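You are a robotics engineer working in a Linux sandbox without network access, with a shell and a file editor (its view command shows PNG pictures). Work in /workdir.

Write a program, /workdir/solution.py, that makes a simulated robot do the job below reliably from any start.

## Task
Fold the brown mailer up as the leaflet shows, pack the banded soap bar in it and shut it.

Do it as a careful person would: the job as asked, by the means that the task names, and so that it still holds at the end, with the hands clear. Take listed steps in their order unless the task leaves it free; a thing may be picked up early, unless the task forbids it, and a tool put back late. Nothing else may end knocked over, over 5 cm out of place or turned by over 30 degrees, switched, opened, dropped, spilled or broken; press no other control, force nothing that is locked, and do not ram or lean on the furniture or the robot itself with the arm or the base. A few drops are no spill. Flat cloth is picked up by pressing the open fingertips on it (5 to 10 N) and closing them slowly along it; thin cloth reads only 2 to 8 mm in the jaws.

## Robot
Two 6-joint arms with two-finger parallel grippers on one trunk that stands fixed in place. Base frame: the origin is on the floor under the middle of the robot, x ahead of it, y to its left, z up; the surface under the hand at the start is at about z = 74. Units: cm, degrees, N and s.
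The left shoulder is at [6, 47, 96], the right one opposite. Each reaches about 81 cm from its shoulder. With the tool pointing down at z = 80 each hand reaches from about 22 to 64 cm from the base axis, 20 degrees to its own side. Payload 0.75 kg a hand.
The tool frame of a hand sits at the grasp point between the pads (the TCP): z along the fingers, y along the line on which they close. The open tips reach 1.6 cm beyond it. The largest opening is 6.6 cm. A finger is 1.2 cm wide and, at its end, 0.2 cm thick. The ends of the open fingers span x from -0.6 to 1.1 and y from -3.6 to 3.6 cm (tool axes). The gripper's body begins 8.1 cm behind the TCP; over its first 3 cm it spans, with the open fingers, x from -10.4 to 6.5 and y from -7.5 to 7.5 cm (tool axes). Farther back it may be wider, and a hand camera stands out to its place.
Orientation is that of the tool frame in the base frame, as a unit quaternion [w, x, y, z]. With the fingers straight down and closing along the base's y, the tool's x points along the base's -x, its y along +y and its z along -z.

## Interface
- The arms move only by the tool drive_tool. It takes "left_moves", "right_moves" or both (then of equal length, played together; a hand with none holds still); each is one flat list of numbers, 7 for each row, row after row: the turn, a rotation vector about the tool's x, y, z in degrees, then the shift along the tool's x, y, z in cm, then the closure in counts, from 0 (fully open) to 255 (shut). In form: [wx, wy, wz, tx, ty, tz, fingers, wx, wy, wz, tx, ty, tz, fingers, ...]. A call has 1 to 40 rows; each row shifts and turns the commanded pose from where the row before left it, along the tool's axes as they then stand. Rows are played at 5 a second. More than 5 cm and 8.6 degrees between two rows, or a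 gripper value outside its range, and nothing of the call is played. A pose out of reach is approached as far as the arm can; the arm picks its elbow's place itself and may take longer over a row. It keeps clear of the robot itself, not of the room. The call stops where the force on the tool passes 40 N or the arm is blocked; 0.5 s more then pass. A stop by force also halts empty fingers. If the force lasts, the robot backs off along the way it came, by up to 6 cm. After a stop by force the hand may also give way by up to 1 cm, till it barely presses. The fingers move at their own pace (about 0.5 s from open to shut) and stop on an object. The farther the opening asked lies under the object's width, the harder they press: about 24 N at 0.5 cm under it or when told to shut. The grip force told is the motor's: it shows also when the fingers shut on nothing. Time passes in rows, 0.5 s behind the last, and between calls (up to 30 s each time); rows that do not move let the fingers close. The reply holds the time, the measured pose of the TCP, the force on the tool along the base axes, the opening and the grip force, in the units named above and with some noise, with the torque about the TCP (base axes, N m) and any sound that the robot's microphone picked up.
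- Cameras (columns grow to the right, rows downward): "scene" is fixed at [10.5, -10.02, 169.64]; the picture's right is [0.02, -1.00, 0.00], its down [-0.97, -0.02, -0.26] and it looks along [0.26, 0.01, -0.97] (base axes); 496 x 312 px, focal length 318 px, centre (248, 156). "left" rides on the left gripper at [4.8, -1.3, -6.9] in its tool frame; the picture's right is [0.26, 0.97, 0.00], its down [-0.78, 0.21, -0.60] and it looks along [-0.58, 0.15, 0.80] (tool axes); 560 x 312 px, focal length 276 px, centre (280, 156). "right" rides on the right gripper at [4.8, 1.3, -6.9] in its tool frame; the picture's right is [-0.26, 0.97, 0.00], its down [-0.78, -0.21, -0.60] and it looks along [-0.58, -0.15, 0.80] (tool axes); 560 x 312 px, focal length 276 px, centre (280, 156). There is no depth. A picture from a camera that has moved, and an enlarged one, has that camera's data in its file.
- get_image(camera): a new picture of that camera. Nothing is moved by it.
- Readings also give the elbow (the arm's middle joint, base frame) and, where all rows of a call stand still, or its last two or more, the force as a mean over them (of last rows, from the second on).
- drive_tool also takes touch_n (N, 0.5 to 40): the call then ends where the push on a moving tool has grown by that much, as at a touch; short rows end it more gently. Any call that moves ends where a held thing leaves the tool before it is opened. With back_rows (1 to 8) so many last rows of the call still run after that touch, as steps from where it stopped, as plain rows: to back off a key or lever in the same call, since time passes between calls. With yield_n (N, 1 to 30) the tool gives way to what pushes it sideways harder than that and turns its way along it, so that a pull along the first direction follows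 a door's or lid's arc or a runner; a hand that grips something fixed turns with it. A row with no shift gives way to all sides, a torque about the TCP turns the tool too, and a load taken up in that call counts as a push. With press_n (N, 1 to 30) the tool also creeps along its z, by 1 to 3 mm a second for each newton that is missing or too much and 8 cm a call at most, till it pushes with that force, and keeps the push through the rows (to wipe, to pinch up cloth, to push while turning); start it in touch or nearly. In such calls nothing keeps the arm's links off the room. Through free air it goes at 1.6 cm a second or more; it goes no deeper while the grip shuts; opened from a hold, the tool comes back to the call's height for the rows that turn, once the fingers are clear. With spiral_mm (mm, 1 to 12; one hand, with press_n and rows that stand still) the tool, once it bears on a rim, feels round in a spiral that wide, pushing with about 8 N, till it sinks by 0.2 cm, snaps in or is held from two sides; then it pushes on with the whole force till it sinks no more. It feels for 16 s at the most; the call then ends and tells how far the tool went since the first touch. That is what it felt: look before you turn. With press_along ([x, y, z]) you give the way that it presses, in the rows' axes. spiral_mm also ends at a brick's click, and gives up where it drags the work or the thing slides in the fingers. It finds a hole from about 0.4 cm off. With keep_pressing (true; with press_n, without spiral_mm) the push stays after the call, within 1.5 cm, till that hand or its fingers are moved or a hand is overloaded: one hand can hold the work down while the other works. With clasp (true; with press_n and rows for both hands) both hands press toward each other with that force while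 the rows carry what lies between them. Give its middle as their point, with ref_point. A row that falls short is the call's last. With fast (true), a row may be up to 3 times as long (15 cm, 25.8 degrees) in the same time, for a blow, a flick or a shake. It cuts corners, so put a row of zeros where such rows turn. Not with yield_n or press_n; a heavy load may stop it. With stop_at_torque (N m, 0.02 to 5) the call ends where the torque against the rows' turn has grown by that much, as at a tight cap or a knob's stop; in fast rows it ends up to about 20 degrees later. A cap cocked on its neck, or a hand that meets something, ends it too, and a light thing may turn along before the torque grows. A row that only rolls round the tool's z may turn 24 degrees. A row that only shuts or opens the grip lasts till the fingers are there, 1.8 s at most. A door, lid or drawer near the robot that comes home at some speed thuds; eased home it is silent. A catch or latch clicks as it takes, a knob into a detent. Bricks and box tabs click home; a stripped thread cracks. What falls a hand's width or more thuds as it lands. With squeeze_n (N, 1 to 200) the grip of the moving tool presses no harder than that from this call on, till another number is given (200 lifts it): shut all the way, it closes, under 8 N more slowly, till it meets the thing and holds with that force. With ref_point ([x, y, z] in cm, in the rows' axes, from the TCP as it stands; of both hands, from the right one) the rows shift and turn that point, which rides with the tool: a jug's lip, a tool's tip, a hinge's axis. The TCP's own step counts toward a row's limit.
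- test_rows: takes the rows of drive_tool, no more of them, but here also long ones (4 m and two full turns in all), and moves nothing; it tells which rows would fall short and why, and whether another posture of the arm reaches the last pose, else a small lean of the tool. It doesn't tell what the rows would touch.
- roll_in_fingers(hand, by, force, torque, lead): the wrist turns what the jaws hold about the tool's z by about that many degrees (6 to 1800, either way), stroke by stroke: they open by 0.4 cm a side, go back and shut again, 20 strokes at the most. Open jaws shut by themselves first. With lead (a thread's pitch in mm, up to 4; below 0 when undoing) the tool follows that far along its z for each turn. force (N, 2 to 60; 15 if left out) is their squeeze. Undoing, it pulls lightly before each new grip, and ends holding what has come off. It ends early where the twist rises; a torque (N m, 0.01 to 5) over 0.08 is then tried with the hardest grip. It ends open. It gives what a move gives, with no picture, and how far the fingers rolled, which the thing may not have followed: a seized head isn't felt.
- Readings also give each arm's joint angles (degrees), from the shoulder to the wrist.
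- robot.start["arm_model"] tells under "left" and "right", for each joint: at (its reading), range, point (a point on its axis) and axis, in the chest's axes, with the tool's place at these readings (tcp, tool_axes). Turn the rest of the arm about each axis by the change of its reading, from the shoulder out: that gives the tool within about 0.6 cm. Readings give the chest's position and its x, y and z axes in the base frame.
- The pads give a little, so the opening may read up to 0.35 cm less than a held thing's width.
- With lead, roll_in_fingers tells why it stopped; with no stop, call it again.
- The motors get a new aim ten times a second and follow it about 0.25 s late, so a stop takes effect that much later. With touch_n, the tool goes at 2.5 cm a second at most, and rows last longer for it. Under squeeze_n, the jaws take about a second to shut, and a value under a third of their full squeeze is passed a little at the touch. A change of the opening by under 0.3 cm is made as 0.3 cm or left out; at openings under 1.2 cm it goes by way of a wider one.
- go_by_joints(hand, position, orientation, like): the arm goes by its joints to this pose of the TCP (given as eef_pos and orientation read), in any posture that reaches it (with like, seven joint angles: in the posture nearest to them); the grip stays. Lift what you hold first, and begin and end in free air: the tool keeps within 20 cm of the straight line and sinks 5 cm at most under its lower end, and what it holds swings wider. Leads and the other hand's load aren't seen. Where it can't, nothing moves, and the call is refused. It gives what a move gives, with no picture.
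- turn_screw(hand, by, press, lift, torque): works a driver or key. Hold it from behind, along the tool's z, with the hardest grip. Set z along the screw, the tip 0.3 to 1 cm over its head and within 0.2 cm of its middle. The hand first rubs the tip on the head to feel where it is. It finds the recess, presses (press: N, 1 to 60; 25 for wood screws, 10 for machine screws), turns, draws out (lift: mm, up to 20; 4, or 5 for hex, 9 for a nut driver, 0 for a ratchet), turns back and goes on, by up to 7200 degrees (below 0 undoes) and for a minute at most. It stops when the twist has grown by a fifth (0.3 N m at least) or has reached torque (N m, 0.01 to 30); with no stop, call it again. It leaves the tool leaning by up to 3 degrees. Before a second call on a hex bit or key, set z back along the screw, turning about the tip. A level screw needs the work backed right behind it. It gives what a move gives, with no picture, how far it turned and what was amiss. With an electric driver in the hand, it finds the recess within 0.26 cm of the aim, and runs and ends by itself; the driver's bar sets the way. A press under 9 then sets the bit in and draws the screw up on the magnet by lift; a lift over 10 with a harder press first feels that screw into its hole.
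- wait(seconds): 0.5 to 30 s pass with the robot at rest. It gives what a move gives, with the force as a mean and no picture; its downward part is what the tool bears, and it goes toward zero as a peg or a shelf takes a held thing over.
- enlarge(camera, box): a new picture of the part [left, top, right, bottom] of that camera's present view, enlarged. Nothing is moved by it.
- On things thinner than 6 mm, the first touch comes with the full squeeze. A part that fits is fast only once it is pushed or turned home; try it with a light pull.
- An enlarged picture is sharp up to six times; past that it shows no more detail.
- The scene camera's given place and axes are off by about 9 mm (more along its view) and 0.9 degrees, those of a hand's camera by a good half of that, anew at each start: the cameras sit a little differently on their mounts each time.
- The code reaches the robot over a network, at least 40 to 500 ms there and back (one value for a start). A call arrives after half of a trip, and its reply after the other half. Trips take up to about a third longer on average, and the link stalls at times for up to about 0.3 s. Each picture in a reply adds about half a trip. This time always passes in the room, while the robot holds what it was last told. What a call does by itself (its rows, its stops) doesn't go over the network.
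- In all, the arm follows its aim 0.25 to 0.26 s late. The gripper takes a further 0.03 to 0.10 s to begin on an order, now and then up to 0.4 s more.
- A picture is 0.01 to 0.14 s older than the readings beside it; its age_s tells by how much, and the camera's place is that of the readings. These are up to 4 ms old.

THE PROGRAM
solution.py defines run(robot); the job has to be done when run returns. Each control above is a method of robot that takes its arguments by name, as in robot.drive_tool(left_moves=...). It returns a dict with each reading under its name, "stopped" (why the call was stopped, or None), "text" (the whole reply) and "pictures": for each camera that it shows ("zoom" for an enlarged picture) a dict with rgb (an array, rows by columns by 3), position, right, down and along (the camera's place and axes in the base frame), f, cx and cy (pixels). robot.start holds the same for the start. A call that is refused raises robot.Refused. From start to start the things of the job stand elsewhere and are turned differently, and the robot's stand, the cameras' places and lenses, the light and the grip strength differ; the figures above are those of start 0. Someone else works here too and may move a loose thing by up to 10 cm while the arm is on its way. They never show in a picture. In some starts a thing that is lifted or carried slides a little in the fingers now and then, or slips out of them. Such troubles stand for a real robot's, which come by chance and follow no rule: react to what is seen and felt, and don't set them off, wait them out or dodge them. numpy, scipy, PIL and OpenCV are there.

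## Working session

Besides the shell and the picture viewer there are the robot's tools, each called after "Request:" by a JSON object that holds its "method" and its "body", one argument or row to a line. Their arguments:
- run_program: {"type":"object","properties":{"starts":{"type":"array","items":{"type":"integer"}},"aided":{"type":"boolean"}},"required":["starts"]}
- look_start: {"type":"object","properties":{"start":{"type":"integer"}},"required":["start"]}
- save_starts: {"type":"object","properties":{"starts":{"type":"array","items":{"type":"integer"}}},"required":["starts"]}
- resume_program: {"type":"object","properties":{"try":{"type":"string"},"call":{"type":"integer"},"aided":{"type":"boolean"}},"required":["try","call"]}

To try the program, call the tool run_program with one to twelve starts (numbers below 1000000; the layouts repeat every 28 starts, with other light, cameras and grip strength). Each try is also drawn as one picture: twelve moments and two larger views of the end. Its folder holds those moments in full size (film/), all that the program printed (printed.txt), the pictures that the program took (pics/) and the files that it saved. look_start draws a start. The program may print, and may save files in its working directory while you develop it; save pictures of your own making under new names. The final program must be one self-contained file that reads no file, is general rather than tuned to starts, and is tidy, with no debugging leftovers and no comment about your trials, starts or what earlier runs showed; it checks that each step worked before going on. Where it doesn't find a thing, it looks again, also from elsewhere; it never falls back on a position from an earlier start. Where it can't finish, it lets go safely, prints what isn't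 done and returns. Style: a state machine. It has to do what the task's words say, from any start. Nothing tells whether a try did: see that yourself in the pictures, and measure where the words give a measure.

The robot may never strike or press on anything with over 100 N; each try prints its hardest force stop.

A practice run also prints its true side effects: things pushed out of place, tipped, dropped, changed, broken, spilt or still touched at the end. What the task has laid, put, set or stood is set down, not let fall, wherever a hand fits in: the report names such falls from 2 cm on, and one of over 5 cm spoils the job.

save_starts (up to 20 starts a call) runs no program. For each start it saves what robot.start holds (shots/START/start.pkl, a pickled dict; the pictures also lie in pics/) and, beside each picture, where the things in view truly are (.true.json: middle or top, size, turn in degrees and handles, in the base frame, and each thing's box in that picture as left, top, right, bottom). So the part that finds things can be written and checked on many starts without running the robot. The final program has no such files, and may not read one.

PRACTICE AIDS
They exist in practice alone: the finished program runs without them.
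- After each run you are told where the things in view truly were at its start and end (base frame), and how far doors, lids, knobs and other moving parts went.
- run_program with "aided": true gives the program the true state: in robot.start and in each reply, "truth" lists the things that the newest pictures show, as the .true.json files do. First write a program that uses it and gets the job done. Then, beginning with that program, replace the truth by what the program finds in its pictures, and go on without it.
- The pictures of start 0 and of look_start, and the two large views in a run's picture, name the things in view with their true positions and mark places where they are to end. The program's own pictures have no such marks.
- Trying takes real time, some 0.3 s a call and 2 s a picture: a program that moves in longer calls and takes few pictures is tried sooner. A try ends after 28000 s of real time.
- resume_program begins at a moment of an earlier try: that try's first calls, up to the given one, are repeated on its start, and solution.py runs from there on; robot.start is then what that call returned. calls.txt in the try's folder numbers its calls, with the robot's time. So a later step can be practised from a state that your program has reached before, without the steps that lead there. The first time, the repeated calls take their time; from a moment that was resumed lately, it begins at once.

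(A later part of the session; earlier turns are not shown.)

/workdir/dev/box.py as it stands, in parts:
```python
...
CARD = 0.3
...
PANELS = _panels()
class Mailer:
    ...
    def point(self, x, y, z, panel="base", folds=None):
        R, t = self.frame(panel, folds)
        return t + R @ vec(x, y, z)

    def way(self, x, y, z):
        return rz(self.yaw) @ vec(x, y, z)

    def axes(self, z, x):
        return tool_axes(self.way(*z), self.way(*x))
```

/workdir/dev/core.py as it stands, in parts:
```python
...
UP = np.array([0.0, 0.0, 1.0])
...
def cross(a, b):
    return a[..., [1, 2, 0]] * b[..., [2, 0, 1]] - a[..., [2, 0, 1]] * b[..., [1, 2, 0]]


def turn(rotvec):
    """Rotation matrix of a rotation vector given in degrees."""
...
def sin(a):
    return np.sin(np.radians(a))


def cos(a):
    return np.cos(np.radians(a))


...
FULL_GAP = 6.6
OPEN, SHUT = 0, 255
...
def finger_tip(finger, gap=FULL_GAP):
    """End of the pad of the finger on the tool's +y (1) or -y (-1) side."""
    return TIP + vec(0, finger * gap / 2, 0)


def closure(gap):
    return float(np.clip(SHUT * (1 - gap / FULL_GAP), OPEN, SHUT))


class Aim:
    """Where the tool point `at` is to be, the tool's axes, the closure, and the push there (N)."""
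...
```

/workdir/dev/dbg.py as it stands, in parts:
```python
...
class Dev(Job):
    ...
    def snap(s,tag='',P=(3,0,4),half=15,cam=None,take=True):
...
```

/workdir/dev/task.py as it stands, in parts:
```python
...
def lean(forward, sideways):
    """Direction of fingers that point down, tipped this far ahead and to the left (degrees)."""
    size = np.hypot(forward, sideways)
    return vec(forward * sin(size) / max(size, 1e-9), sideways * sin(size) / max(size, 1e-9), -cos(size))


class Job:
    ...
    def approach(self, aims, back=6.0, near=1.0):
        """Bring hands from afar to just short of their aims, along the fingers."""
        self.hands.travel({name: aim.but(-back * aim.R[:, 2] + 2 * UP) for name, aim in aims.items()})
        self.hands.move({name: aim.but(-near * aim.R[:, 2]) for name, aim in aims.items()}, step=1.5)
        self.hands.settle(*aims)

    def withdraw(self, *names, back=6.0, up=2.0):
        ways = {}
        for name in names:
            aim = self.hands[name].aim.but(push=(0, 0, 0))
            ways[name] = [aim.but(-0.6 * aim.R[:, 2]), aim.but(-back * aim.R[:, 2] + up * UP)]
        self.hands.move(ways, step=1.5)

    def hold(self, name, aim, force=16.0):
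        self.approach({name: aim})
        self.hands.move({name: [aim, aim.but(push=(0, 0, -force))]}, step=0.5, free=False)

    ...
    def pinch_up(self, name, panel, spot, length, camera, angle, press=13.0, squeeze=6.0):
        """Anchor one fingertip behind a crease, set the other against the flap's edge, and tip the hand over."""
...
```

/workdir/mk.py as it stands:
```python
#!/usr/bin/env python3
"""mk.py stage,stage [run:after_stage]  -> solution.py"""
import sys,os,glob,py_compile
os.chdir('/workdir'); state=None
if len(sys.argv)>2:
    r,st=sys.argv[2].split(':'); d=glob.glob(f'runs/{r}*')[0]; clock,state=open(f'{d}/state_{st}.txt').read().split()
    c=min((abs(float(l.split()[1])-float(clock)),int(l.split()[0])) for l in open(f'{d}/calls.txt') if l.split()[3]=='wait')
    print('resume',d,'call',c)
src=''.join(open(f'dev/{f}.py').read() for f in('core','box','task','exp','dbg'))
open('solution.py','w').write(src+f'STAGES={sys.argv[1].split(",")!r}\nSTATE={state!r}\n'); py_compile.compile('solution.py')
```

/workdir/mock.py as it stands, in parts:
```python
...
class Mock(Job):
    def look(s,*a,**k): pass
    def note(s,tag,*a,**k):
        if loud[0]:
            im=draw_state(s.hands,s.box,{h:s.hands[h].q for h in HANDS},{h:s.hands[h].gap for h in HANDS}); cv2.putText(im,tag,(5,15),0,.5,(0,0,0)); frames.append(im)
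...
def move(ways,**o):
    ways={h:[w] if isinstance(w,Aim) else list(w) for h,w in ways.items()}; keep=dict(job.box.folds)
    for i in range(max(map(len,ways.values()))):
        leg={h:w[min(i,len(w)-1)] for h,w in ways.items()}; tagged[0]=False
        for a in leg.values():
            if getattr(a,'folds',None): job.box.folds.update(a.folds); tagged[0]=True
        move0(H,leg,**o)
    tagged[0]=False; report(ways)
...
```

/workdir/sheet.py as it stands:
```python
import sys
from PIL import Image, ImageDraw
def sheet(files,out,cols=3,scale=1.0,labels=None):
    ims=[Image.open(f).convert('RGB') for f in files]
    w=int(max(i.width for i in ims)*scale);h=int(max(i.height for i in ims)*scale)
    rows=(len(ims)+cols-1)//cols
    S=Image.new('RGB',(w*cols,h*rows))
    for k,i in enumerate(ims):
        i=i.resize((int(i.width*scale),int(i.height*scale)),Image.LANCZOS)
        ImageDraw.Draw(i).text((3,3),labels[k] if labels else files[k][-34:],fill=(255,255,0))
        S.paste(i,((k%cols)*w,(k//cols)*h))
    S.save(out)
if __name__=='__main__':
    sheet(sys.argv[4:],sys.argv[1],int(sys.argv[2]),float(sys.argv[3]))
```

```bash
cd /workdir && cat dev/coll.py dev/vis0.py && ls start0 start0/pics shots/5 shots/5/pics runs/020_start5 && cat runs/020_start5/out.txt; cat shots/5/pics/*scene*.true.json | head -c 6000
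```

```text
# ---- clearance checks (development)
from scipy.spatial import ConvexHull
import itertools
def _box(x,y,z): return np.array(list(itertools.product(x,y,z)),float)
def hand_parts(name,gap):
    g=gap/2; P={}
    for s in (1,-1):
        P[f'finger{s:+d}']=np.vstack([_box((-.15,1.05),(s*g,s*(g+.2)),(1.6,)),_box((-3.7,2.5),(s*(g+.4),s*(g+2.9)),(-5.3,)),_box((-3,1.5),(s*(g+.4),s*(g+2.6)),(-7.8,))])
    P['rail']=_box((-3,2.5),(-7.5,7.5),(-7.8,-10.6)); P['motor']=_box((-4.4,3.2),(-3.5,3.5),(-9,-21))
    P['dummy']=_box((-11,-4),(-2.4,2.4),(-8.3,-13.3)); c=-1.3*SIDE[name]; P['cam']=_box((2.5,6.5),(c-1.4,c+1.4),(-6.5,-9.7))
    return P
def hull_dist(A,B):
    """lower bound of the distance between two convex point sets (negative: depth), by support iteration"""
    d=A.mean(0)-B.mean(0); v=d
    for k in range(60):
        w=A[(A@v).argmin()]-B[(B@v).argmax()]; e=v-w; ee=e@e
        if v@e<1e-3*max(np.linalg.norm(v),1e-3) or ee<1e-12: break
        v=v-e*min(1,(v@e)/ee)
        if v@v<1e-3: return 0.0
    return float(np.linalg.norm(v))
def arm_world(arm,q,gap):
    p,R=arm.pose(q); W={k:v@R.T+p for k,v in hand_parts(arm.name,gap).items()}
    _,_,ax,pt=arm.chain(q+arm.offsets); wr=p-20*R[:,2]; el=pt[2]+arm.shift
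    u=unit(wr-el); a=ax[2]; b=cross(u,a); W['forearm']=np.array([c+i*2.8*a+j*2.8*b for c in (el,wr+2*u) for i in(1,-1) for j in (1,-1)])
    return W
ROOM={'beam':_box((-10,17),(-70,70),(76,83.3)),'table':_box((19,80),(-80,23),(70,74)),'leaflet':np.array([(x,y,z) for y in(-20,18) for x,z in((62,74),(72,99),(82,74))],float),
      'guests':_box((25.5,46),(-40,-34.3),(74,79.4))}
def box_world(m):
    return {k:np.array([m.point(x,y,z,k) for x,y in PANELS[k][3] for z in (0,CARD)]) for k in PANELS}
def clearances(H,m,qs,gaps,moving,extra={}):
    W={h:arm_world(H[h],qs[h],gaps[h]) for h in HANDS}; B=box_world(m) if m else {}; out={}
    def test(key,A,C):
        if (A.min(0)-C.max(0)).max()>2.5 or (C.min(0)-A.max(0)).max()>2.5: return
        out[key]=min(out.get(key,9),hull_dist(A,C))
    for h in moving:
        for k,A in W[h].items():
            for n,C in {**ROOM,**extra}.items():
                if n=='table':
                    if not k.startswith('finger'): out[f'{h[0]}.{k}/table']=A[:,2].min()-TABLE
                else: test(f'{h[0]}.{k}/{n}',A,C)
            for n,C in B.items():
                if C[:,2].max()>TABLE+0.5: test(f'{h[0]}.{k}/{n}',A,C)
    for k,A in W['left'].items():
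        for n,C in W['right'].items(): test(f'l.{k}/r.{n}',A,C)
    return out
def draw_state(H,m,qs,gaps,extra={},size=420):
    objs=[(v,(150,150,150)) for k,v in ROOM.items() if k!='table']+[(v,(60,200,60)) for v in extra.values()]+[(v,(60,120,190)) for v in box_world(m).values()]
    for h,c in (('left',(200,60,40)),('right',(40,40,200))): objs+=[(v,c) for v in arm_world(H[h],qs[h],gaps[h]).values()]
    ims=[]; c0=m.centre+[3,0,10]; sc=size/64
    for u,v in (((0,-1,0),(-1,0,0)),((0,-1,0),(0,0,-1)),((1,0,0),(0,0,-1))):
        im=np.full((size,size,3),255,np.uint8); Mx=np.array([u,v],float).T
        if v[2]: cv2.line(im,(0,int(size/2+10*sc)),(size,int(size/2+10*sc)),(0,0,0),1)
        for A,c in objs: cv2.polylines(im,[cv2.convexHull(((A-c0)@Mx*sc+size/2).astype(np.int32))],True,c,1,cv2.LINE_AA)
        ims.append(im if not v[2] else im[int(size*.2):int(size*.7)])
    return np.hstack([ims[0],np.vstack(ims[1:])[:size]])
import numpy as np, cv2
from scipy import ndimage as ndi
from kin import rod, rlog
TH=0.3
HALF=[(-10.6,1.0),(-10.6,8.55),(-10.45,8.6),(-10.3,10.7),(-8.85,13.3),(-5.85,13.3),(-5.5,12.95),(-5.25,12.95),(-5.25,14.4),(-4.92,14.45),(-4.6,20.38),(-0.95,20.38),(-0.9,20.68),(0.9,20.68),(0.95,20.38),(4.6,20.38),(4.92,14.45),(5.25,14.4),(5.25,12.95),(5.5,12.95),(5.85,13.3),(8.85,13.3),(10.3,10.7),(10.45,8.6),(10.9,8.2),(11.4,9.3),(12.3,10.35),(13.6,11.4),(15.25,12.38),(18.35,12.38),(20.0,7.85),(20.6,7.8),(20.65,7.3),(23.6,7.3),(24.5,7.05),(25.2,6.4),(25.45,5.5),(25.45,0)]
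def outline_samples(half=HALF,ds=0.5):
    P=[];N=[];E=[]
    for i in range(len(half)-1):
        a,b=np.array(half[i]),np.array(half[i+1]); L=np.linalg.norm(b-a)
        if L<1.0: continue
        d=(b-a)/L; n=np.array([-d[1],d[0]])
        for t in np.linspace(0.3,L-0.3,max(2,int(L/ds))):
            for sg in(1,-1):
                P.append([*((a+d*t)*[1,sg]),TH]); N.append([*(n*[1,sg]),0]); E.append(i)
    for sg in (1,-1):
        for x in (-0.7,-0.25,0.25,0.7):
            P.append([x,sg*7.98,TH]); N.append([0,sg,0]); E.append(100)
            P.append([x,sg*8.42,TH]); N.append([0,-sg,0]); E.append(101)
        P.append([1.08,sg*8.2,TH]); N.append([-1,0,0]); E.append(102)
        P.append([-1.08,sg*8.2,TH]); N.append([1,0,0]); E.append(102)
    return np.array(P),np.array(N,float),np.array(E)
def camR(c): return np.column_stack([c['right'],c['down'],c['along']])
def project(Rc,pc,c,P):
    q=(P-pc)@Rc; z=np.maximum(q[:,2],1e-3)
    return np.stack([c['cx']+c['f']*q[:,0]/z,c['cy']+c['f']*q[:,1]/z],1),q[:,2]
def brown(rgb):
    im=rgb.astype(np.float32); s=im.sum(2)
    r=(im[...,0]+1)/(im[...,2]+1); ok=s>0.6*np.percentile(s,90)
    k=np.percentile(r[ok],15); k=min(k,1.3)
    return im[...,0]-k*im[...,2],s/3
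def sample(im,uv): return cv2.remap(im,(uv[...,0]-0.5).astype(np.float32),(uv[...,1]-0.5).astype(np.float32),cv2.INTER_LINEAR,borderMode=cv2.BORDER_REPLICATE)
def find_edges(F,L,uv,n,rng,dark):
    t=np.arange(-rng-3,rng+3.01,0.5); pts=uv[:,None]+n[:,None]*t[None,:,None]
    f=sample(F,pts); l=sample(L,pts); gr=f[:,:-4]-f[:,4:]; tt=t[2:-2]
    gr=gr[:,4:-4]; tt=tt[4:-4]; out=l[:,12:]
    sc=np.where(out>dark,gr,0)*(1-0.3*np.abs(tt)/rng)
    k=sc.argmax(1); i=np.arange(len(k)); k=np.clip(k,2,len(tt)-3)
    w=np.stack([np.maximum(gr[i,k+j]-0.5*gr[i,k],0) for j in range(-2,3)],1)+1e-6
    off=tt[k]+0.5*(w@np.arange(-2,3))/w.sum(1)
    return off,sc[i,k]
def fit_cam(c,P,N,Rc,pc,coarse=True):
    F,L=brown(c['rgb']); F=cv2.GaussianBlur(F,(0,0),0.8); H,W=F.shape; dark=0.35*np.percentile(L,90)
    lvl=np.percentile(F,90)
    if coarse:
        G=cv2.GaussianBlur(np.clip(F/lvl,0,1),(0,0),2); Lb=(L>dark).astype(np.float32); best=(-1e9,None)
        for a in np.radians(np.arange(-6,6.1,1.5)):
            R1=Rc@rod(np.array([0,0,a])); uv,z=project(R1,pc,c,P); u2,_=project(R1,pc,c,P+0.1*N); n=u2-uv; n/=np.linalg.norm(n,axis=1)[:,None]+1e-9
            ok=(z>3)&(uv[:,0]>-30)&(uv[:,0]<W+30)&(uv[:,1]>-30)&(uv[:,1]<H+30); uv=uv[ok]; n=n[ok]
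            if len(uv)<10: return None
            S=np.array([(x,y) for x in range(-39,40,3) for y in range(-39,40,3)],float)
            pi=uv[None]+S[:,None]-4*n; po=pi+8*n
            ins=(po[...,0]>0)&(po[...,0]<W)&(po[...,1]>0)&(po[...,1]<H)
            sc=((sample(G,pi)-sample(G,po))*sample(Lb,po)*sample(Lb,pi)*ins).sum(1)
            k=sc.argmax()
            if sc[k]>best[0]: best=(sc[k],R1@rod(np.array([S[k,1],-S[k,0],0])/c['f']/1.2))
        Rc=best[1]
    for rng in (14,12,9,7,5,3,3,2,2):
        uv,z=project(Rc,pc,c,P); u2,_=project(Rc,pc,c,P+0.02*N); u3,_=project(Rc,pc,c,P+0.02*np.cross(N,[0,0,1]))
        d=u3-uv; d/=np.linalg.norm(d,axis=1)[:,None]+1e-12; n=np.stack([-d[:,1],d[:,0]],1); gain=((u2-uv)*n).sum(1)/0.02; n*=np.sign(gain)[:,None]
        ok=(z>3)&(uv[:,0]>4)&(uv[:,0]<W-4)&(uv[:,1]>4)&(uv[:,1]<H-4); idx=np.where(ok)[0]
        if len(idx)<15: return None
        off,sc=find_edges(F,L,uv[idx],n[idx],rng,dark); g=sc>0.2*lvl; idx=idx[g]; off=off[g]
        if len(idx)<15: return None
        tgt=uv[idx]+n[idx]*off[:,None]; nn=n[idx]
        for it in range(4):
            q=(P[idx]-pc)@Rc; u,_=project(Rc,pc,c,P[idx]); r=((u-tgt)*nn).sum(1)
            a=c['f']/q[:,2:]*np.column_stack([nn,-(nn*q[:,:2]).sum(1)/q[:,2]])
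            J=np.hstack([np.cross(a,q),-a]); w=1/(1+(r/(0.25*rng))**2)
            A=J.T@(J*w[:,None]); dx=-np.linalg.solve(A+np.diag([200,200,200,1,1,1.])*0.3,J.T@(w*r))
            pc=pc+Rc@dx[3:]; Rc=Rc@rod(dx[:3])
    return dict(R=Rc,p=pc,idx=idx,res=r,w=w,gain=np.abs(gain[idx]),tgt=tgt,n=nn,A=A,nvis=ok.sum())
runs/020_start5:
calls.txt
film
film.png
out.txt
pics
printed.txt
solution.py
state_backup.txt
state_frontup.txt
v_003_pinched.png
v_004_tipped.png
v_005_look.png
v_006_pinched.png
v_007_tipped.png
v_008_look.png

shots/5:
pics
start.pkl

shots/5/pics:
000_left.json
000_left.png
000_left.true.json
000_right.json
000_right.png
000_right.true.json
000_scene.json
000_scene.png
000_scene.true.json

start0:
pics

start0/pics:
000_left.json
000_left.png
000_right.json
000_right.png
000_scene.json
000_scene.png
   pinched l miss [0.31 0.07 0.05] F [-2.  3.  4.] gap 4.76
[3] pinched M [33.9 -0.3] 4.0 (0, 74.1) 
   tipped l miss [-0.02  0.27 -0.23] F [ 2. -2.  8.] gap 4.42
[4] tipped M [34.  -0.5] 6.0 (0, 74.2) Lbe=4
[5] look M [33.7 -0.5] 7.0 (0, 74.2) 
   pinched l miss [-0.14  0.02 -0.04] F [-3.  5. 12.] gap 5.74
[6] pinched M [33.7 -0.5] 7.0 (0, 74.2) 
   tipped l miss [ 0.31  0.04 -0.29] F [  5. -10.  14.] gap 4.48
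[7] tipped M [33.7 -0.5] 7.0 (0, 74.2) 
[8] look M [36.  35.6] 92.0 (61, 95.7) 
{"time_s": 0.0, "things": [{"name": "brown mailer", "centre": [32.4, -4.2, 74.1], "size": [17.6, 10.3, 0.3], "yaw": -85.0, "tilt": 0, "foot_top_z": [74.0, 74.3], "box": [200, 153, 262, 194]}, {"name": "banded soap bar", "centre": [46.8, -27.5, 75.5], "size": [10.5, 5.1, 3.0], "yaw": 14.0, "tilt": 0, "foot_top_z": [74.0, 77.0], "box": [292, 105, 318, 142]}, {"name": "brown mailer inside", "top": [32.8, -4.1, 74.3], "size": [13.2, 7.6], "yaw": -85.0}, {"name": "brown mailer left outer wall", "centre": [31.4, 7.4, 74.1], "moves": "turns", "axis": [1.0, 0.09, 0.0], "pivot": [31.6, 4.6, 74.1], "now": -0.0, "shut_open": [90.0, 0.0], "box": [182, 160, 203, 196]}, {"name": "brown mailer left wall top", "centre": [31.1, 10.5, 74.1], "moves": "turns", "axis": [1.0, 0.09, 0.0], "pivot": [31.1, 10.1, 74.1], "now": -0.0, "shut_open": [90.0, 0.0], "box": [180, 163, 185, 195]}, {"name": "brown mailer left back ear", "centre": [39.2, 7.2, 74.1], "handles": [[38.6, 8.9, 74.1]], "moves": "turns", "axis": [1.0, 0.09, 0.0], "pivot": [39.6, 5.0, 74.1], "now": 0.0, "shut_open": [90.0, 0.0], "box": [185, 150, 201, 160]}, {"name": "brown mailer left inner wall", "centre": [30.8, 13.5, 74.1], "handles": [[30.7, 15.4, 74.1]], "moves": "turns", "axis": [1.0, 0.09, 0.0], "pivot": [31.1, 10.8, 74.1], "now": -0.0, "shut_open": [90.0, 0.0], "box": [163, 163, 183, 196]}, {"name": "brown mailer left front ear", "centre": [23.7, 5.9, 74.1], "handles": [[23.9, 7.6, 74.1]], "moves": "turns", "axis": [1.0, 0.09, 0.0], "pivot": [23.7, 3.6, 74.1], "now": -0.0, "shut_open": [90.0, 0.0], "box": [189, 194, 206, 211]}, {"name": "guest soap", "centre": [44.8, -37.0, 76.7], "size": [5.4, 2.4, 5.4], "yaw": -93.0, "tilt": 0, "foot_top_z":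 [74.0, 79.4], "box": [326, 121, 349, 134]}, {"name": "brown mailer back wall", "centre": [40.3, -3.5, 74.1], "moves": "turns", "axis": [0.09, -1.0, 0.0], "pivot": [37.5, -3.7, 74.1], "now": -0.0, "shut_open": [90.0, 0.0], "box": [201, 136, 257, 160]}, {"name": "guest soap", "centre": [38.8, -37.0, 76.7], "size": [5.4, 2.4, 5.4], "yaw": -88.0, "tilt": 0, "foot_top_z": [74.0, 79.4], "box": [328, 141, 351, 153]}, {"name": "brown mailer left lid wing", "centre": [47.2, 6.8, 74.1], "handles": [[48.1, 8.7, 74.1]], "moves": "turns", "axis": [1.0, 0.09, 0.0], "pivot": [47.1, 4.8, 74.1], "now": 0.0, "shut_open": [90.0, 0.0], "box": [186, 114, 201, 134]}, {"name": "brown mailer front wall", "centre": [24.5, -4.8, 74.1], "moves": "turns", "axis": [-0.09, 1.0, 0.0], "pivot": [27.2, -4.6, 74.1], "now": 0.0, "shut_open": [90.0, 0.0], "box": [204, 186, 263, 211]}, {"name": "guest soap", "centre": [32.8, -37.0, 76.7], "size": [5.4, 2.4, 5.4], "yaw": -92.0, "tilt": 0, "foot_top_z": [74.0, 79.4], "box": [329, 161, 353, 172]}, {"name": "brown mailer lid", "centre": [48.0, -2.8, 74.1], "moves": "turns", "axis": [0.09, -1.0, 0.0], "pivot": [43.0, -3.2, 74.1], "now": -0.0, "shut_open": [90.0, 0.0], "box": [199, 106, 252, 142]}, {"name": "brown mailer right inner wall", "centre": [33.9, -21.8, 74.1], "handles": [[34.1, -23.7, 74.1]], "moves": "turns", "axis": [-1.0, -0.09, 0.0], "pivot": [33.7, -19.1, 74.1], "now": -0.0, "shut_open": [90.0, 0.0], "box": [277, 150, 299, 183]}]}
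```

View /workdir/start0/pics/000_scene.png

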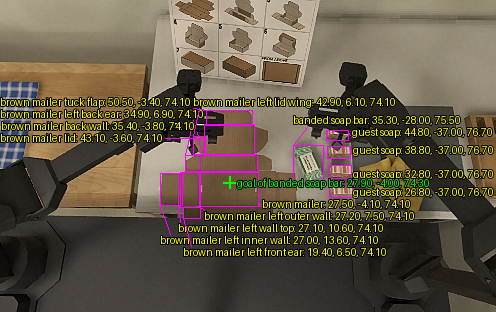

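```bash
cd /workdir && ls runs/019_start5 runs/021_start5; cat runs/019_start5/out.txt; tail -3 runs/019_start5/calls.txt; cat runs/019_start5/printed.txt | head -30
```

```text
runs/019_start5:
calls.txt
film
film.png
out.txt
pics
printed.txt
solution.py
state_drag.txt
v_001_look.png
v_002_look.png
v_003_pinched.png
v_004_tipped.png

runs/021_start5:
calls.txt
film
film.png
out.txt
pics
printed.txt
solution.py
state_pierce.txt
v_003_openY.png
v_004_shutY.png
v_005_shutV.png
v_006_shutX.png
v_007_openY.png
v_008_shutY.png
v_009_shutV.png
v_010_shutX.png
v_011_openY.png
v_012_shutY.png
v_013_shutV.png
v_014_shutX.png
v_015_openY.png
v_016_shutY.png
v_017_shutV.png
v_018_shutX.png
[1] look M [32.4 -4.2] 5.0 (0, 74.1) 
[2] look M [34.  -0.2] 3.0 (0, 74.2) 
   pinched l miss [ 0.05  0.13 -0.01] F [ 0. -0.  9.] gap 5.49
[3] pinched M [34.  -0.2] 3.0 (0, 74.2) 
   tipped l miss [0.05 0.04 0.05] F [-3. 11. 15.] gap 5.26
[4] tipped M [34.  -0.2] 3.0 (0, 74.2) Li=47 Lt=3
22 41.2 s drive_tool
23 41.4 s get_image
24 42.8 s drive_tool
Traceback (most recent call last):
  File "solution.py", line 553, in run
    getattr(job,'s_'+name)(); job.save(name)
    ~~~~~~~~~~~~~~~~~~~~~~^^
  File "solution.py", line 482, in s_inner
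    self.pinch_up(side, f"{side} inner", (-2.6, 15.01 * s), 5.37, (-1, 0, 0), 48)
    ~~~~~~~~~~~~~^^^^^^^^^^^^^^^^^^^^^^^^^^^^^^^^^^^^^^^^^^^^^^^^^^^^^^^^^^^^^^^^
  File "solution.py", line 470, in pinch_up
    hands.move({name: aim(angle, length, None, 0)}, free=False, dwell=0)
    ~~~~~~~~~~^^^^^^^^^^^^^^^^^^^^^^^^^^^^^^^^^^^^^^^^^^^^^^^^^^^^^^^^^^
  File "solution.py", line 301, in move
    self._follow(*self._trace(ways, step), free, dwell, **options)
    ~~~~~~~~~~~~^^^^^^^^^^^^^^^^^^^^^^^^^^^^^^^^^^^^^^^^^^^^^^^^^^
  File "solution.py", line 289, in _follow
    self._play(commands, **options)
    ~~~~~~~~~~^^^^^^^^^^^^^^^^^^^^^
  File "solution.py", line 268, in _play
    raise Trouble(f"a move was stopped: {self.reply['stopped']}")
<run_path>.Trouble: a move was stopped: stopped in row 2 (left hand): the held thing left the tool; the commanded pose is now the measured one
```

```bash
cd /workdir && python3 sheet.py /tmp/s.png 3 0.8 runs/020_start5/v_00[3-8]*.png; ls runs/020_start5/film
```

```text
00_0s.png
01_7s.png
02_17s.png
03_23s.png
04_32s.png
05_43s.png
06_52s.png
07_63s.png
08_70s.png
09_79s.png
10_90s.png
11_95s.png
```

View /tmp/s.png

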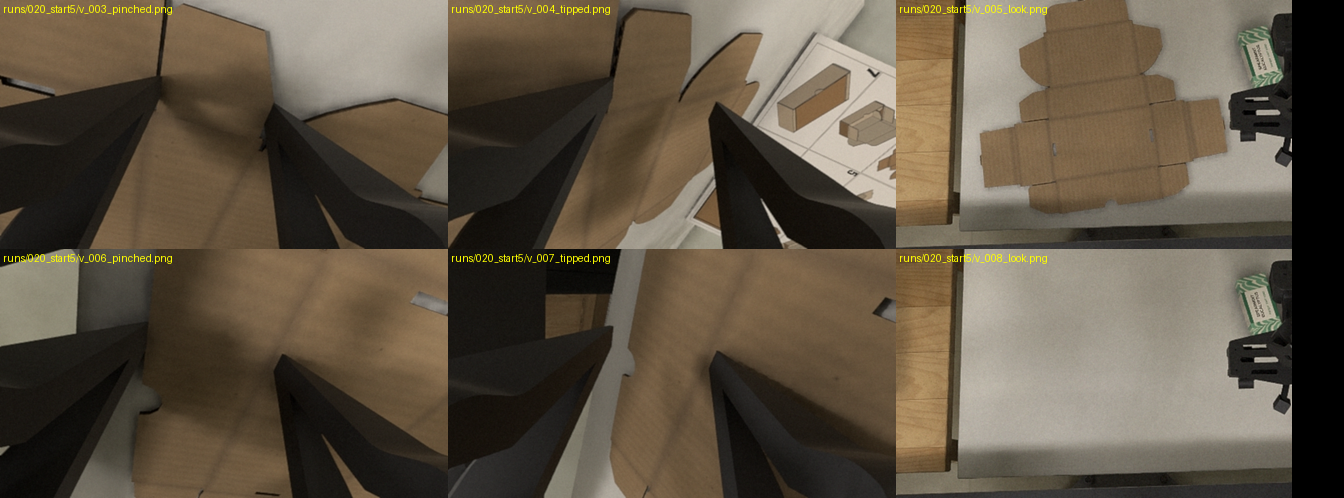

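```bash
cd /workdir && cat > dev/exp.py <<'EOF'
def s_linner(s):
    s.pinch_up('left','left inner',(-2.6,15.01),5.37,(-1,0,0),48); s.snap('up')
def s_sets(s):
    H=s.hands; b=s.box
    s.hold('right',Aim(b.point(0,-7,CARD),b.axes(lean(0,40),(-1,0,0)),SHUT),20)
    R=b.axes(lean(0,-43),(-1,0,0))
    def tip(a,r): return Aim(b.point(0,8.82+r*cos(a),0.15+r*sin(a)),R,SHUT)
    s.approach({'left':Aim(b.point(0,21,0.5),R,SHUT)})
    H.move({'left':[Aim(b.point(0,21,0.5),R,SHUT),Aim(b.point(0,19.2,0.5),R,SHUT)]},step=0.6,free=False)
    def rad(a): return np.interp(a,[0,25,60,90],[10.3,9.5,6,4.5])
    a0=3
    for a1 in (40,70,95,125):
        H.move({'left':[tip(a,rad(a)) for a in np.linspace(a0,a1,9)]},step=0.8,free=False); s.snap(f'at{a1}',take=False)
        a0=max(a1-60,3)
        H.move({'left':[tip(a,rad(a)) for a in np.linspace(a1,a0,9)]},step=0.8,free=False); s.snap(f'off{a1}',take=False)
    s.robot.wait(seconds=20); s.snap('later')
Job.s_linner=s_linner; Job.s_sets=s_sets
EOF
sed -i 's/def look(s,\*a,\*\*k): pass/def look(s,*a,**k): pass\n    def snap(s,*a,**k): s.note(a[0] if a else "")\n    def say(s,*a): pass/' mock.py
./mock.py drag,linner,sets linner; ./mk.py linner,sets 019:drag
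```

```text
linner
  pinch_up:73<s_linner:132 l  l.finger+1/left inner=0.1
sets
  s_sets:139 l  l.finger-1/left inner=0.1
  s_sets:143 l  l.finger+1/left inner=0.0 l.finger-1/left inner=0.0
  s_sets:145 l  l.finger+1/left inner=0.0 l.finger-1/left inner=0.0
  s_sets:143 l  l.finger+1/left inner=0.0 l.finger-1/left inner=0.0
  s_sets:145 l  l.finger+1/left inner=0.2
  s_sets:143 l  l.finger+1/left inner=0.2
rows 271
resume runs/019_start5 call (0.0, 16)
```

Request:
{"method": "resume_program", "body": {
  "try": "runs/019_start5",
  "call": 16,
  "aided": true
}}

```text
start 5: the program ran to its end; ended at 140 s after 46 calls; force stops 0; side effects: order box is still touched; order box left roll is still touched; picture: runs/023_start5/film.png
truly, at the start (base frame, cm): brown mailer middle [32.4, -4.2, 74.1], turned -85.0 degrees; banded soap bar middle [46.8, -27.5, 75.5], turned 14.0 degrees; brown mailer inside top [32.8, -4.1, 74.3], turned -85.0 degrees; brown mailer left outer wall middle [31.4, 7.4, 74.1], turned to -0.0 degrees (shut 90.0, open 0.0); brown mailer left wall top middle [31.1, 10.5, 74.1], turned to -0.0 degrees (shut 90.0, open 0.0); brown mailer left back ear middle [39.2, 7.2, 74.1], turned to 0.0 degrees (shut 90.0, open 0.0); brown mailer left inner wall middle [30.8, 13.5, 74.1], turned to -0.0 degrees (shut 90.0, open 0.0); brown mailer left front ear middle [23.7, 5.9, 74.1], turned to -0.0 degrees (shut 90.0, open 0.0); guest soap middle [44.8, -37.0, 76.7], turned -93.0 degrees; brown mailer back wall middle [40.3, -3.5, 74.1], turned to -0.0 degrees (shut 90.0, open 0.0); guest soap middle [38.8, -37.0, 76.7], turned -88.0 degrees; brown mailer left lid wing middle [47.2, 6.8, 74.1], turned to 0.0 degrees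 (shut 90.0, open 0.0); brown mailer front wall middle [24.5, -4.8, 74.1], turned to 0.0 degrees (shut 90.0, open 0.0); guest soap middle [32.8, -37.0, 76.7], turned -92.0 degrees; brown mailer lid middle [48.0, -2.8, 74.1], turned to -0.0 degrees (shut 90.0, open 0.0); brown mailer right inner wall middle [33.9, -21.8, 74.1], turned to -0.0 degrees (shut 90.0, open 0.0)
truly, at the end (base frame, cm): brown mailer middle [34.3, -0.6, 74.1], turned -87.0 degrees; banded soap bar middle [46.8, -27.5, 75.5], turned 14.0 degrees; brown mailer inside top [34.7, -0.6, 74.3], turned -87.0 degrees; brown mailer left wall top middle [33.8, 10.6, 79.5], turned to -0.7 degrees (shut 90.0, open 0.0); brown mailer left inner wall middle [33.8, 10.8, 82.5], turned to 22.7 degrees (shut 90.0, open 0.0); brown mailer right outer wall middle [34.9, -12.2, 74.2], turned to 0.0 degrees (shut 90.0, open 0.0); brown mailer left outer wall middle [33.8, 9.3, 76.7], turned to 66.5 degrees (shut 90.0, open 0.0); brown mailer right wall top middle [35.0, -15.3, 74.2], turned to -0.0 degrees (shut 90.0, open 0.0); brown mailer right back ear middle [42.6, -10.9, 74.2], turned to 0.0 degrees (shut 90.0, open 0.0); brown mailer right front ear middle [27.1, -11.7, 74.2], turned to 0.0 degrees (shut 90.0, open 0.0); brown mailer right inner wall middle [35.2, -18.3, 74.2], turned to -0.0 degrees (shut 90.0, open 0.0); brown mailer left back ear middle [41.5, 10.5, 74.2], turned to 0.0 degrees (shut 90.0, open 0.0); brown mailer left front ear middle [26.0, 9.7, 74.2], turned to 0.0 degrees (shut 90.0, open 0.0); brown mailer back wall middle [42.2, -0.2, 74.1], turned to 0.0 degrees (shut 90.0, open 0.0); brown mailer front wall middle [26.5, -1.0, 74.2], turned to 0.0 degrees (shut 90.0, open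 0.0); brown mailer right lid wing middle [50.5, -9.5, 74.2], turned to 0.0 degrees (shut 90.0, open 0.0)
truly, parts that move: brown mailer left outer wall turns from 90 (shut) to 0 (open) degrees: -0 at the start, -0 to 121.1 on the way, 66.5 at the end; brown mailer left wall top turns from 90 (shut) to 0 (open) degrees: -0 at the start, -0.7 to 12.1 on the way, -0.7 at the end; brown mailer left back ear turns from 90 (shut) to 0 (open) degrees: 0 at the start, 0 to 0 on the way, 0 at the end; brown mailer left inner wall turns from 90 (shut) to 0 (open) degrees: -0 at the start, -0 to 47.2 on the way, 22.7 at the end; brown mailer left front ear turns from 90 (shut) to 0 (open) degrees: -0 at the start, -0 to -0 on the way, 0 at the end; brown mailer back wall turns from 90 (shut) to 0 (open) degrees: -0 at the start, -0 to -0 on the way, 0 at the end; brown mailer left lid wing turns from 90 (shut) to 0 (open) degrees: 0 at the start, 0 to 0 on the way, 0 at the end; brown mailer front wall turns from 90 (shut) to 0 (open) degrees: 0 at the start, 0 to 0 on the way, 0 at the end
```

```bash
cd /workdir && cat runs/023_start5/out.txt; python3 sheet.py /tmp/s.png 3 0.8 runs/023_start5/v_0{08,09,10,11,12,13}*.png
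```

```text
   pinched l miss [0.03 0.25 0.01] F [-0.  1.  5.] gap 5.24
[3] pinched M [34.1 -0.3] 3.0 (0, 74.2) 
   tipped l miss [ 0.07  0.16 -0.02] F [ 3. -3. 14.] gap 4.98
[4] tipped M [34.1 -0.4] 3.0 (0, 74.2) Li=47
[5] up M [34.2 -0.5] 3.0 (0, 74.2) Li=20
[6] at40 M [34.3 -0.6] 3.0 (0, 74.1) Li=45 Lo=19 Lt=12
[7] off40 M [34.3 -0.6] 3.0 (0, 74.1) Li=23 Lo=6
[8] at70 M [34.3 -0.6] 3.0 (0, 74.1) Li=23 Lo=71
[9] off70 M [34.3 -0.6] 3.0 (0, 74.1) Li=23 Lo=35
[10] at95 M [34.3 -0.6] 3.0 (0, 74.1) Li=23 Lo=91
[11] off95 M [34.3 -0.6] 3.0 (0, 74.1) Li=23 Lo=46
[12] at125 M [34.3 -0.6] 3.0 (0, 74.1) Li=23 Lo=121
[13] off125 M [34.3 -0.6] 3.0 (0, 74.1) Li=23 Lo=66
[14] later M [34.3 -0.6] 3.0 (0, 74.1) Li=23 Lo=66
```

View /tmp/s.png

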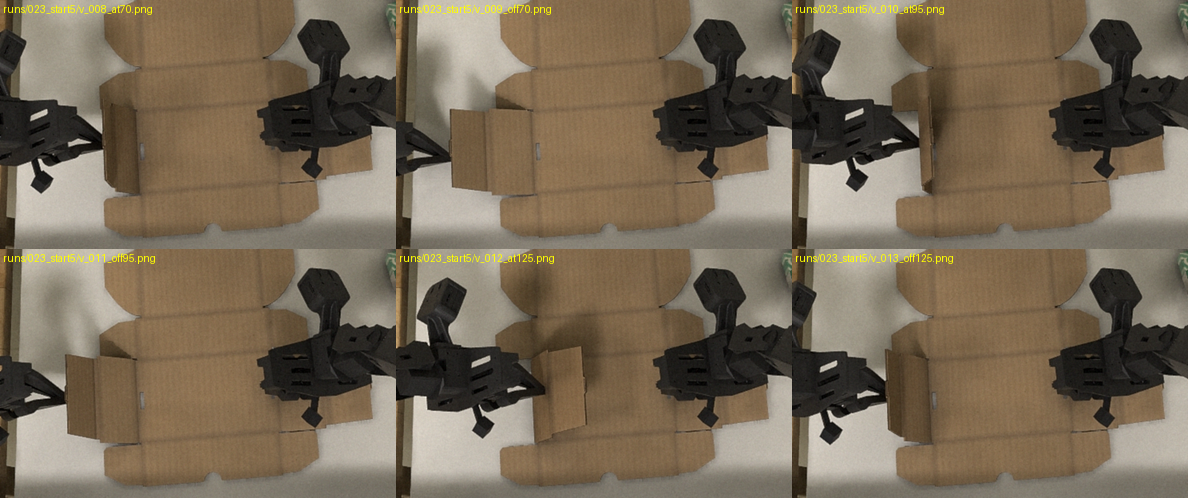

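```bash
cd /workdir && cat >> dev/exp.py <<'EOF'
def s_sets2(s):
    H=s.hands; b=s.box
    R=b.axes(lean(0,-43),(-1,0,0))
    def tip(a,r=4.5): return Aim(b.point(0,8.82+r*cos(a),0.15+r*sin(a)),R,SHUT)
    def go(a0,a1): H.move({'left':[tip(a) for a in np.linspace(a0,a1,9)]},step=0.8,free=False)
    go(65,45); s.snap('free',take=False)
    for k in range(3): go(45,125); go(125,45)
    s.snap('rep',take=False)
    go(45,125); s.robot.wait(seconds=15); s.note('held','left',cam=False); go(125,45); s.snap('dwell',take=False)
    for a in (140,155,170):
        go(45,a); s.note(f'at{a}','left',cam=False); go(a,55); s.note(f'off{a}','left',cam=False)
Job.s_sets2=s_sets2
EOF
./mk.py sets2 023:sets
```

```text
resume runs/023_start5 call (0.0, 62)
```

Request:
{"method": "resume_program", "body": {
  "try": "runs/023_start5",
  "call": 46,
  "aided": true
}}

```text
start 5: the program crashed; ended at 94 s after 3 calls; force stops 1, the hardest at 44 N; side effects: order box is still touched; order box left inner is still touched; picture: runs/024_start5/film.png
truly, at the start (base frame, cm): brown mailer middle [32.4, -4.2, 74.1], turned -85.0 degrees; banded soap bar middle [46.8, -27.5, 75.5], turned 14.0 degrees; brown mailer inside top [32.8, -4.1, 74.3], turned -85.0 degrees; brown mailer left outer wall middle [31.4, 7.4, 74.1], turned to -0.0 degrees (shut 90.0, open 0.0); brown mailer left wall top middle [31.1, 10.5, 74.1], turned to -0.0 degrees (shut 90.0, open 0.0); brown mailer left back ear middle [39.2, 7.2, 74.1], turned to 0.0 degrees (shut 90.0, open 0.0); brown mailer left inner wall middle [30.8, 13.5, 74.1], turned to -0.0 degrees (shut 90.0, open 0.0); brown mailer left front ear middle [23.7, 5.9, 74.1], turned to -0.0 degrees (shut 90.0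, open 0.0); guest soap middle [44.8, -37.0, 76.7], turned -93.0 degrees; brown mailer back wall middle [40.3, -3.5, 74.1], turned to -0.0 degrees (shut 90.0, open 0.0); guest soap middle [38.8, -37.0, 76.7], turned -88.0 degrees; brown mailer left lid wing middle [47.2, 6.8, 74.1], turned to 0.0 degrees (shut 90.0, open 0.0); brown mailer front wall middle [24.5, -4.8, 74.1], turned to 0.0 degrees (shut 90.0, open 0.0); guest soap middle [32.8, -37.0, 76.7], turned -92.0 degrees; brown mailer lid middle [48.0, -2.8, 74.1], turned to -0.0 degrees (shut 90.0, open 0.0); brown mailer right inner wall middle [33.9, -21.8, 74.1], turned to -0.0 degrees (shut 90.0, open 0.0)
truly, at the end (base frame, cm): brown mailer middle [34.3, -0.6, 74.1], turned -87.0 degrees; banded soap bar middle [46.8, -27.5, 75.5], turned 14.0 degrees; brown mailer inside top [34.7, -0.5, 74.3], turned -87.0 degrees; brown mailer left inner wall middle [33.5, 16.6, 76.4], turned to 25.5 degrees (shut 90.0, open 0.0); brown mailer right outer wall middle [34.9, -12.1, 74.2], turned to 0.0 degrees (shut 90.0, open 0.0); brown mailer left wall top middle [33.6, 14.1, 74.9], turned to 2.3 degrees (shut 90.0, open 0.0); brown mailer right wall top middle [35.1, -15.2, 74.2], turned to 0.0 degrees (shut 90.0, open 0.0); brown mailer right back ear middle [42.6, -10.9, 74.2], turned to 0.0 degrees (shut 90.0, open 0.0); brown mailer left outer wall middle [33.7, 11.0, 74.5], turned to 6.8 degrees (shut 90.0, open 0.0); brown mailer right front ear middle [27.1, -11.7, 74.2], turned to 0.0 degrees (shut 90.0, open 0.0); brown mailer right inner wall middle [35.2, -18.2, 74.2], turned to -0.0 degrees (shut 90.0, open 0.0); brown mailer back wall middle [42.2, -0.2, 74.2], turned to 0.0 degrees (shut 90.0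, open 0.0); brown mailer left back ear middle [41.5, 10.6, 74.2], turned to 0.0 degrees (shut 90.0, open 0.0); brown mailer front wall middle [26.5, -1.0, 74.2], turned to 0.0 degrees (shut 90.0, open 0.0); brown mailer left front ear middle [26.0, 9.8, 74.2], turned to 0.0 degrees (shut 90.0, open 0.0); brown mailer right lid wing middle [50.5, -9.4, 74.2], turned to 0.0 degrees (shut 90.0, open 0.0)
truly, parts that move: brown mailer left outer wall turns from 90 (shut) to 0 (open) degrees: -0 at the start, -0 to 19 on the way, 6.8 at the end; brown mailer left wall top turns from 90 (shut) to 0 (open) degrees: -0 at the start, -0.1 to 12.1 on the way, 2.3 at the end; brown mailer left back ear turns from 90 (shut) to 0 (open) degrees: 0 at the start, 0 to 0 on the way, 0 at the end; brown mailer left inner wall turns from 90 (shut) to 0 (open) degrees: -0 at the start, -0 to 47.2 on the way, 25.5 at the end; brown mailer left front ear turns from 90 (shut) to 0 (open) degrees: -0 at the start, -0 to -0 on the way, 0 at the end; brown mailer back wall turns from 90 (shut) to 0 (open) degrees: -0 at the start, -0 to -0 on the way, 0 at the end; brown mailer left lid wing turns from 90 (shut) to 0 (open) degrees: 0 at the start, 0 to 0 on the way, 0 at the end; brown mailer front wall turns from 90 (shut) to 0 (open) degrees: 0 at the start, 0 to 0 on the way, 0 at the end
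Traceback (most recent call last):
  File "solution.py", line 618, in run
    getattr(job,'s_'+name)(); job.save(name)
    ~~~~~~~~~~~~~~~~~~~~~~^^
  File "solution.py", line 554, in s_sets2
    for k in range(3): go(45,125); go(125,45)
                       ~~^^^^^^^^
  File "solution.py", line 552, in go
    def go(a0,a1): H.move({'left':[tip(a) for a in np.linspace(a0,a1,9)]},step=0.8,free=False)
                   ~~~~~~^^^^^^^^^^^^^^^^^^^^^^^^^^^^^^^^^^^^^^^^^^^^^^^^^^^^^^^^^^^^^^^^^^^^^
  File "solution.py", line 306, in move
    self._follow(*self._trace(ways, step), free, dwell, **options)
    ~~~~~~~~~~~~^^^^^^^^^^^^^^^^^^^^^^^^^^^^^^^^^^^^^^^^^^^^^^^^^^
  File "solution.py", line 294, in _follow
    self._play(commands, **options)
    ~~~~~~~~~~^^^^^^^^^^^^^^^^^^^^^
  File "solution.py", line 274, in _play
    raise Trouble(f"a move was stopped: {self.reply['stopped']}")
<run_path>.Trouble: a move was stopped: stopped in row 6 (left hand): the force on the tool passed its limit at 44 N (the readings are from after the stop); the commanded pose is now the measured one
```

```bash
cd /workdir && cat runs/024_start5/out.txt
```

```text
[15] free M [34.3 -0.6] 3.0 (0, 74.1) Li=23 Lo=6
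```

Request:
{"method": "resume_program", "body": {
  "try": "runs/023_start5",
  "call": 62,
  "aided": true
}}

```text
start 5: the program crashed; ended at 209 s after 23 calls; force stops 1, the hardest at 40 N; side effects: order box left side is still touched; picture: runs/025_start5/film.png
truly, at the start (base frame, cm): brown mailer middle [32.4, -4.2, 74.1], turned -85.0 degrees; banded soap bar middle [46.8, -27.5, 75.5], turned 14.0 degrees; brown mailer inside top [32.8, -4.1, 74.3], turned -85.0 degrees; brown mailer left outer wall middle [31.4, 7.4, 74.1], turned to -0.0 degrees (shut 90.0, open 0.0); brown mailer left wall top middle [31.1, 10.5, 74.1], turned to -0.0 degrees (shut 90.0, open 0.0); brown mailer left back ear middle [39.2, 7.2, 74.1], turned to 0.0 degrees (shut 90.0, open 0.0); brown mailer left inner wall middle [30.8, 13.5, 74.1], turned to -0.0 degrees (shut 90.0, open 0.0); brown mailer left front ear middle [23.7, 5.9, 74.1], turned to -0.0 degrees (shut 90.0, open 0.0); guest soap middle [44.8, -37.0, 76.7], turned -93.0 degrees; brown mailer back wall middle [40.3, -3.5, 74.1], turned to -0.0 degrees (shut 90.0, open 0.0); guest soap middle [38.8, -37.0, 76.7], turned -88.0 degrees; brown mailer left lid wing middle [47.2, 6.8, 74.1], turned to 0.0 degrees (shut 90.0, open 0.0); brown mailer front wall middle [24.5, -4.8, 74.1], turned to 0.0 degrees (shut 90.0, open 0.0); guest soap middle [32.8, -37.0, 76.7], turned -92.0 degrees; brown mailer lid middle [48.0, -2.8, 74.1], turned to -0.0 degrees (shut 90.0, open 0.0); brown mailer right inner wall middle [33.9, -21.8, 74.1], turned to -0.0 degrees (shut 90.0, open 0.0)
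truly, at the end (base frame, cm): brown mailer middle [35.4, -1.5, 74.1], turned -90.0 degrees; banded soap bar middle [46.8, -27.5, 75.5], turned 14.0 degrees; brown mailer inside top [35.8, -1.5, 74.3], turned -90.0 degrees; brown mailer left outer wall middle [35.4, 5.2, 75.9], turned to 140.0 degrees (shut 90.0, open 0.0); brown mailer left wall top middle [35.4, 2.8, 77.9], turned to -0.7 degrees (shut 90.0, open 0.0); brown mailer right outer wall middle [35.4, -13.1, 74.2], turned to 0.5 degrees (shut 90.0, open 0.0); brown mailer left inner wall middle [35.4, 0.0, 79.0], turned to 22.7 degrees (shut 90.0, open 0.0); brown mailer right wall top middle [35.4, -16.2, 74.2], turned to -0.0 degrees (shut 90.0, open 0.0); brown mailer right back ear middle [43.1, -12.3, 74.2], turned to 0.5 degrees (shut 90.0, open 0.0); brown mailer right front ear middle [27.6, -12.2, 74.2], turned to 0.0 degrees (shut 90.0, open 0.0); brown mailer left back ear middle [43.2, 9.2, 74.2], turned to 0.2 degrees (shut 90.0, open 0.0); brown mailer left front ear middle [27.7, 9.2, 74.2], turned to 0.1 degrees (shut 90.0, open 0.0); brown mailer right inner wall middle [35.4, -19.2, 74.2], turned to -0.0 degrees (shut 90.0, open 0.0); brown mailer back wall middle [43.3, -1.5, 74.1], turned to 0.0 degrees (shut 90.0, open 0.0); brown mailer front wall middle [27.5, -1.5, 74.1], turned to 0.0 degrees (shut 90.0, open 0.0); brown mailer right lid wing middle [51.1, -11.2, 74.2], turned to 0.1 degrees (shut 90.0, open 0.0)
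truly, parts that move: brown mailer left outer wall turns from 90 (shut) to 0 (open) degrees: -0 at the start, -0 to 142 on the way, 140 at the end; brown mailer left wall top turns from 90 (shut) to 0 (open) degrees: -0 at the start, -0.7 to 1.4 on the way, -0.7 at the end; brown mailer left back ear turns from 90 (shut) to 0 (open) degrees: 0 at the start, 0 to 0.2 on the way, 0.2 at the end; brown mailer left inner wall turns from 90 (shut) to 0 (open) degrees: -0 at the start, -0 to 23 on the way, 22.7 at the end; brown mailer left front ear turns from 90 (shut) to 0 (open) degrees: -0 at the start, -0 to 0.1 on the way, 0.1 at the end; brown mailer back wall turns from 90 (shut) to 0 (open) degrees: -0 at the start, -0 to -0 on the way, 0 at the end; brown mailer left lid wing turns from 90 (shut) to 0 (open) degrees: 0 at the start, 0 to 0 on the way, 0 at the end; brown mailer front wall turns from 90 (shut) to 0 (open) degrees: 0 at the start, 0 to 0 on the way, 0 at the end
Traceback (most recent call last):
  File "solution.py", line 618, in run
    getattr(job,'s_'+name)(); job.save(name)
    ~~~~~~~~~~~~~~~~~~~~~~^^
  File "solution.py", line 558, in s_sets2
    go(45,a); s.note(f'at{a}','left',cam=False); go(a,55); s.note(f'off{a}','left',cam=False)
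    ~~^^^^^^
  File "solution.py", line 552, in go
    def go(a0,a1): H.move({'left':[tip(a) for a in np.linspace(a0,a1,9)]},step=0.8,free=False)
                   ~~~~~~^^^^^^^^^^^^^^^^^^^^^^^^^^^^^^^^^^^^^^^^^^^^^^^^^^^^^^^^^^^^^^^^^^^^^
  File "solution.py", line 306, in move
    self._follow(*self._trace(ways, step), free, dwell, **options)
    ~~~~~~~~~~~~^^^^^^^^^^^^^^^^^^^^^^^^^^^^^^^^^^^^^^^^^^^^^^^^^^
  File "solution.py", line 294, in _follow
    self._play(commands, **options)
    ~~~~~~~~~~^^^^^^^^^^^^^^^^^^^^^
  File "solution.py", line 274, in _play
    raise Trouble(f"a move was stopped: {self.reply['stopped']}")
<run_path>.Trouble: a move was stopped: stopped in row 18 (left hand): the force on the tool passed its limit at 40 N (the readings are from after the stop); the commanded pose is now the measured one
```

```bash
cd /workdir && cat $(ls -d runs/* | tail -1)/out.txt
```

```text
[15] free M [34.3 -0.6] 3.0 (0, 74.1) Li=23 Lo=63
[16] rep M [34.3 -0.6] 3.0 (0, 74.1) Li=23 Lo=69
   held l miss [0.44 0.53 0.12] F [ 2.  0. -0.] gap 0.0
[17] held M [34.3 -0.6] 3.0 (0, 74.1) Li=23 Lo=121
[18] dwell M [34.3 -0.6] 3.0 (0, 74.1) Li=23 Lo=70
   at140 l miss [0.55 0.25 0.09] F [1. 1. 2.] gap 0.0
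[19] at140 M [34.3 -0.6] 3.0 (0, 74.1) Li=23 Lo=139
   off140 l miss [ 0.07  0.04 -0.15] F [ 3. -3. -4.] gap 0.0
[20] off140 M [34.3 -0.6] 3.0 (0, 74.1) Li=23 Lo=77
   at155 l miss [0.86 0.54 0.83] F [-4. 14. 14.] gap 0.0
[21] at155 M [34.8 -1. ] 1.0 (0, 74.1) Li=23 Lo=142
   off155 l miss [-0.09  0.02  0.01] F [-1. -0. -2.] gap 0.0
[22] off155 M [34.8 -1. ] 1.0 (0, 74.1) Li=23 Lo=82
```

```bash
cd /workdir && cat > dev/exp.py <<'EOF'
def pry(s,name,panel,spot,out,camera,angles,push=9.0,under=10.0,follow=0.0,gap=FULL_GAP):
    """pad of one open finger against the edge at spot; out: the edge's outward normal on the flat blank"""
    H=s.hands; b=s.box; o=b.way(*out,0); axis=cross(b.way(*PANELS[panel][2],0),UP)
    R0=b.axes((0,0,-1),camera); f=np.sign(R0[:,1]@o); R0=turn(-cross(o,UP)*under)@R0
    def aim(a,off=0,F=0,down=0):
        Rf=turn(axis*a); r=Aim(b.point(spot[0]+off*out[0],spot[1]+off*out[1],0.0,panel,{panel:a}),turn(axis*a*follow)@R0,closure(gap),finger_tip(f,gap+0.2),-F*(Rf@o)-down*UP); r.folds={panel:a}; return r
    s.approach({name:aim(0,0.5)})
    H.move({name:[aim(0,0.5),aim(0,0.5,0,5),aim(0,0,0,5),aim(0,0,push,4)]},step=0.4,free=False); s.note('touch',name)
    a0=0
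    for a in angles:
        H.move({name:[aim(v,0,push) for v in np.linspace(a0,a,6)[1:]]},step=0.6,free=False,dwell=0); a0=a; s.note(f'pry{a}',name)
    H.move({name:aim(a0,1.0)},step=0.6,free=False); s.withdraw(name,back=4,up=2)
Job.pry=pry
def s_pry(s):
    b=s.box
    s.hold('right',Aim(b.point(0,-4,CARD),b.axes(lean(0,40),(-1,0,0)),SHUT),22); s.snap('held')
    s.pry('left','front',(-10.6,6.5),(-1,0),(0,1,0),(15,30,45),under=8); s.snap('free')
    s.pry('left','back',(10.4,9.9),(1,0),(0,1,0),(15,30,45),follow=0.5); s.snap('free')
Job.s_pry=s_pry
EOF
./mock.py drag,pry pry; ./mk.py pry 019:drag
```

```text
pry
  pry:141<s_pry:147 l  l.finger-1/front=0.2
  pry:141<s_pry:147 l  l.finger-1/front=0.2
  pry:141<s_pry:147 l  l.finger-1/front=0.2
  pry:141<s_pry:148 l  l.finger+1/left back ear=0.1
  pry:141<s_pry:148 l  l.finger+1/left back ear=0.1
  pry:141<s_pry:148 l  l.finger+1/left back ear=0.1 l.finger+1/left wing=0.2
  pry:142<s_pry:148 l  l.finger+1/left wing=0.0
  withdraw:38<pry:142 l  l.finger+1/left wing=0.2
rows 158
resume runs/019_start5 call (0.0, 16)
```

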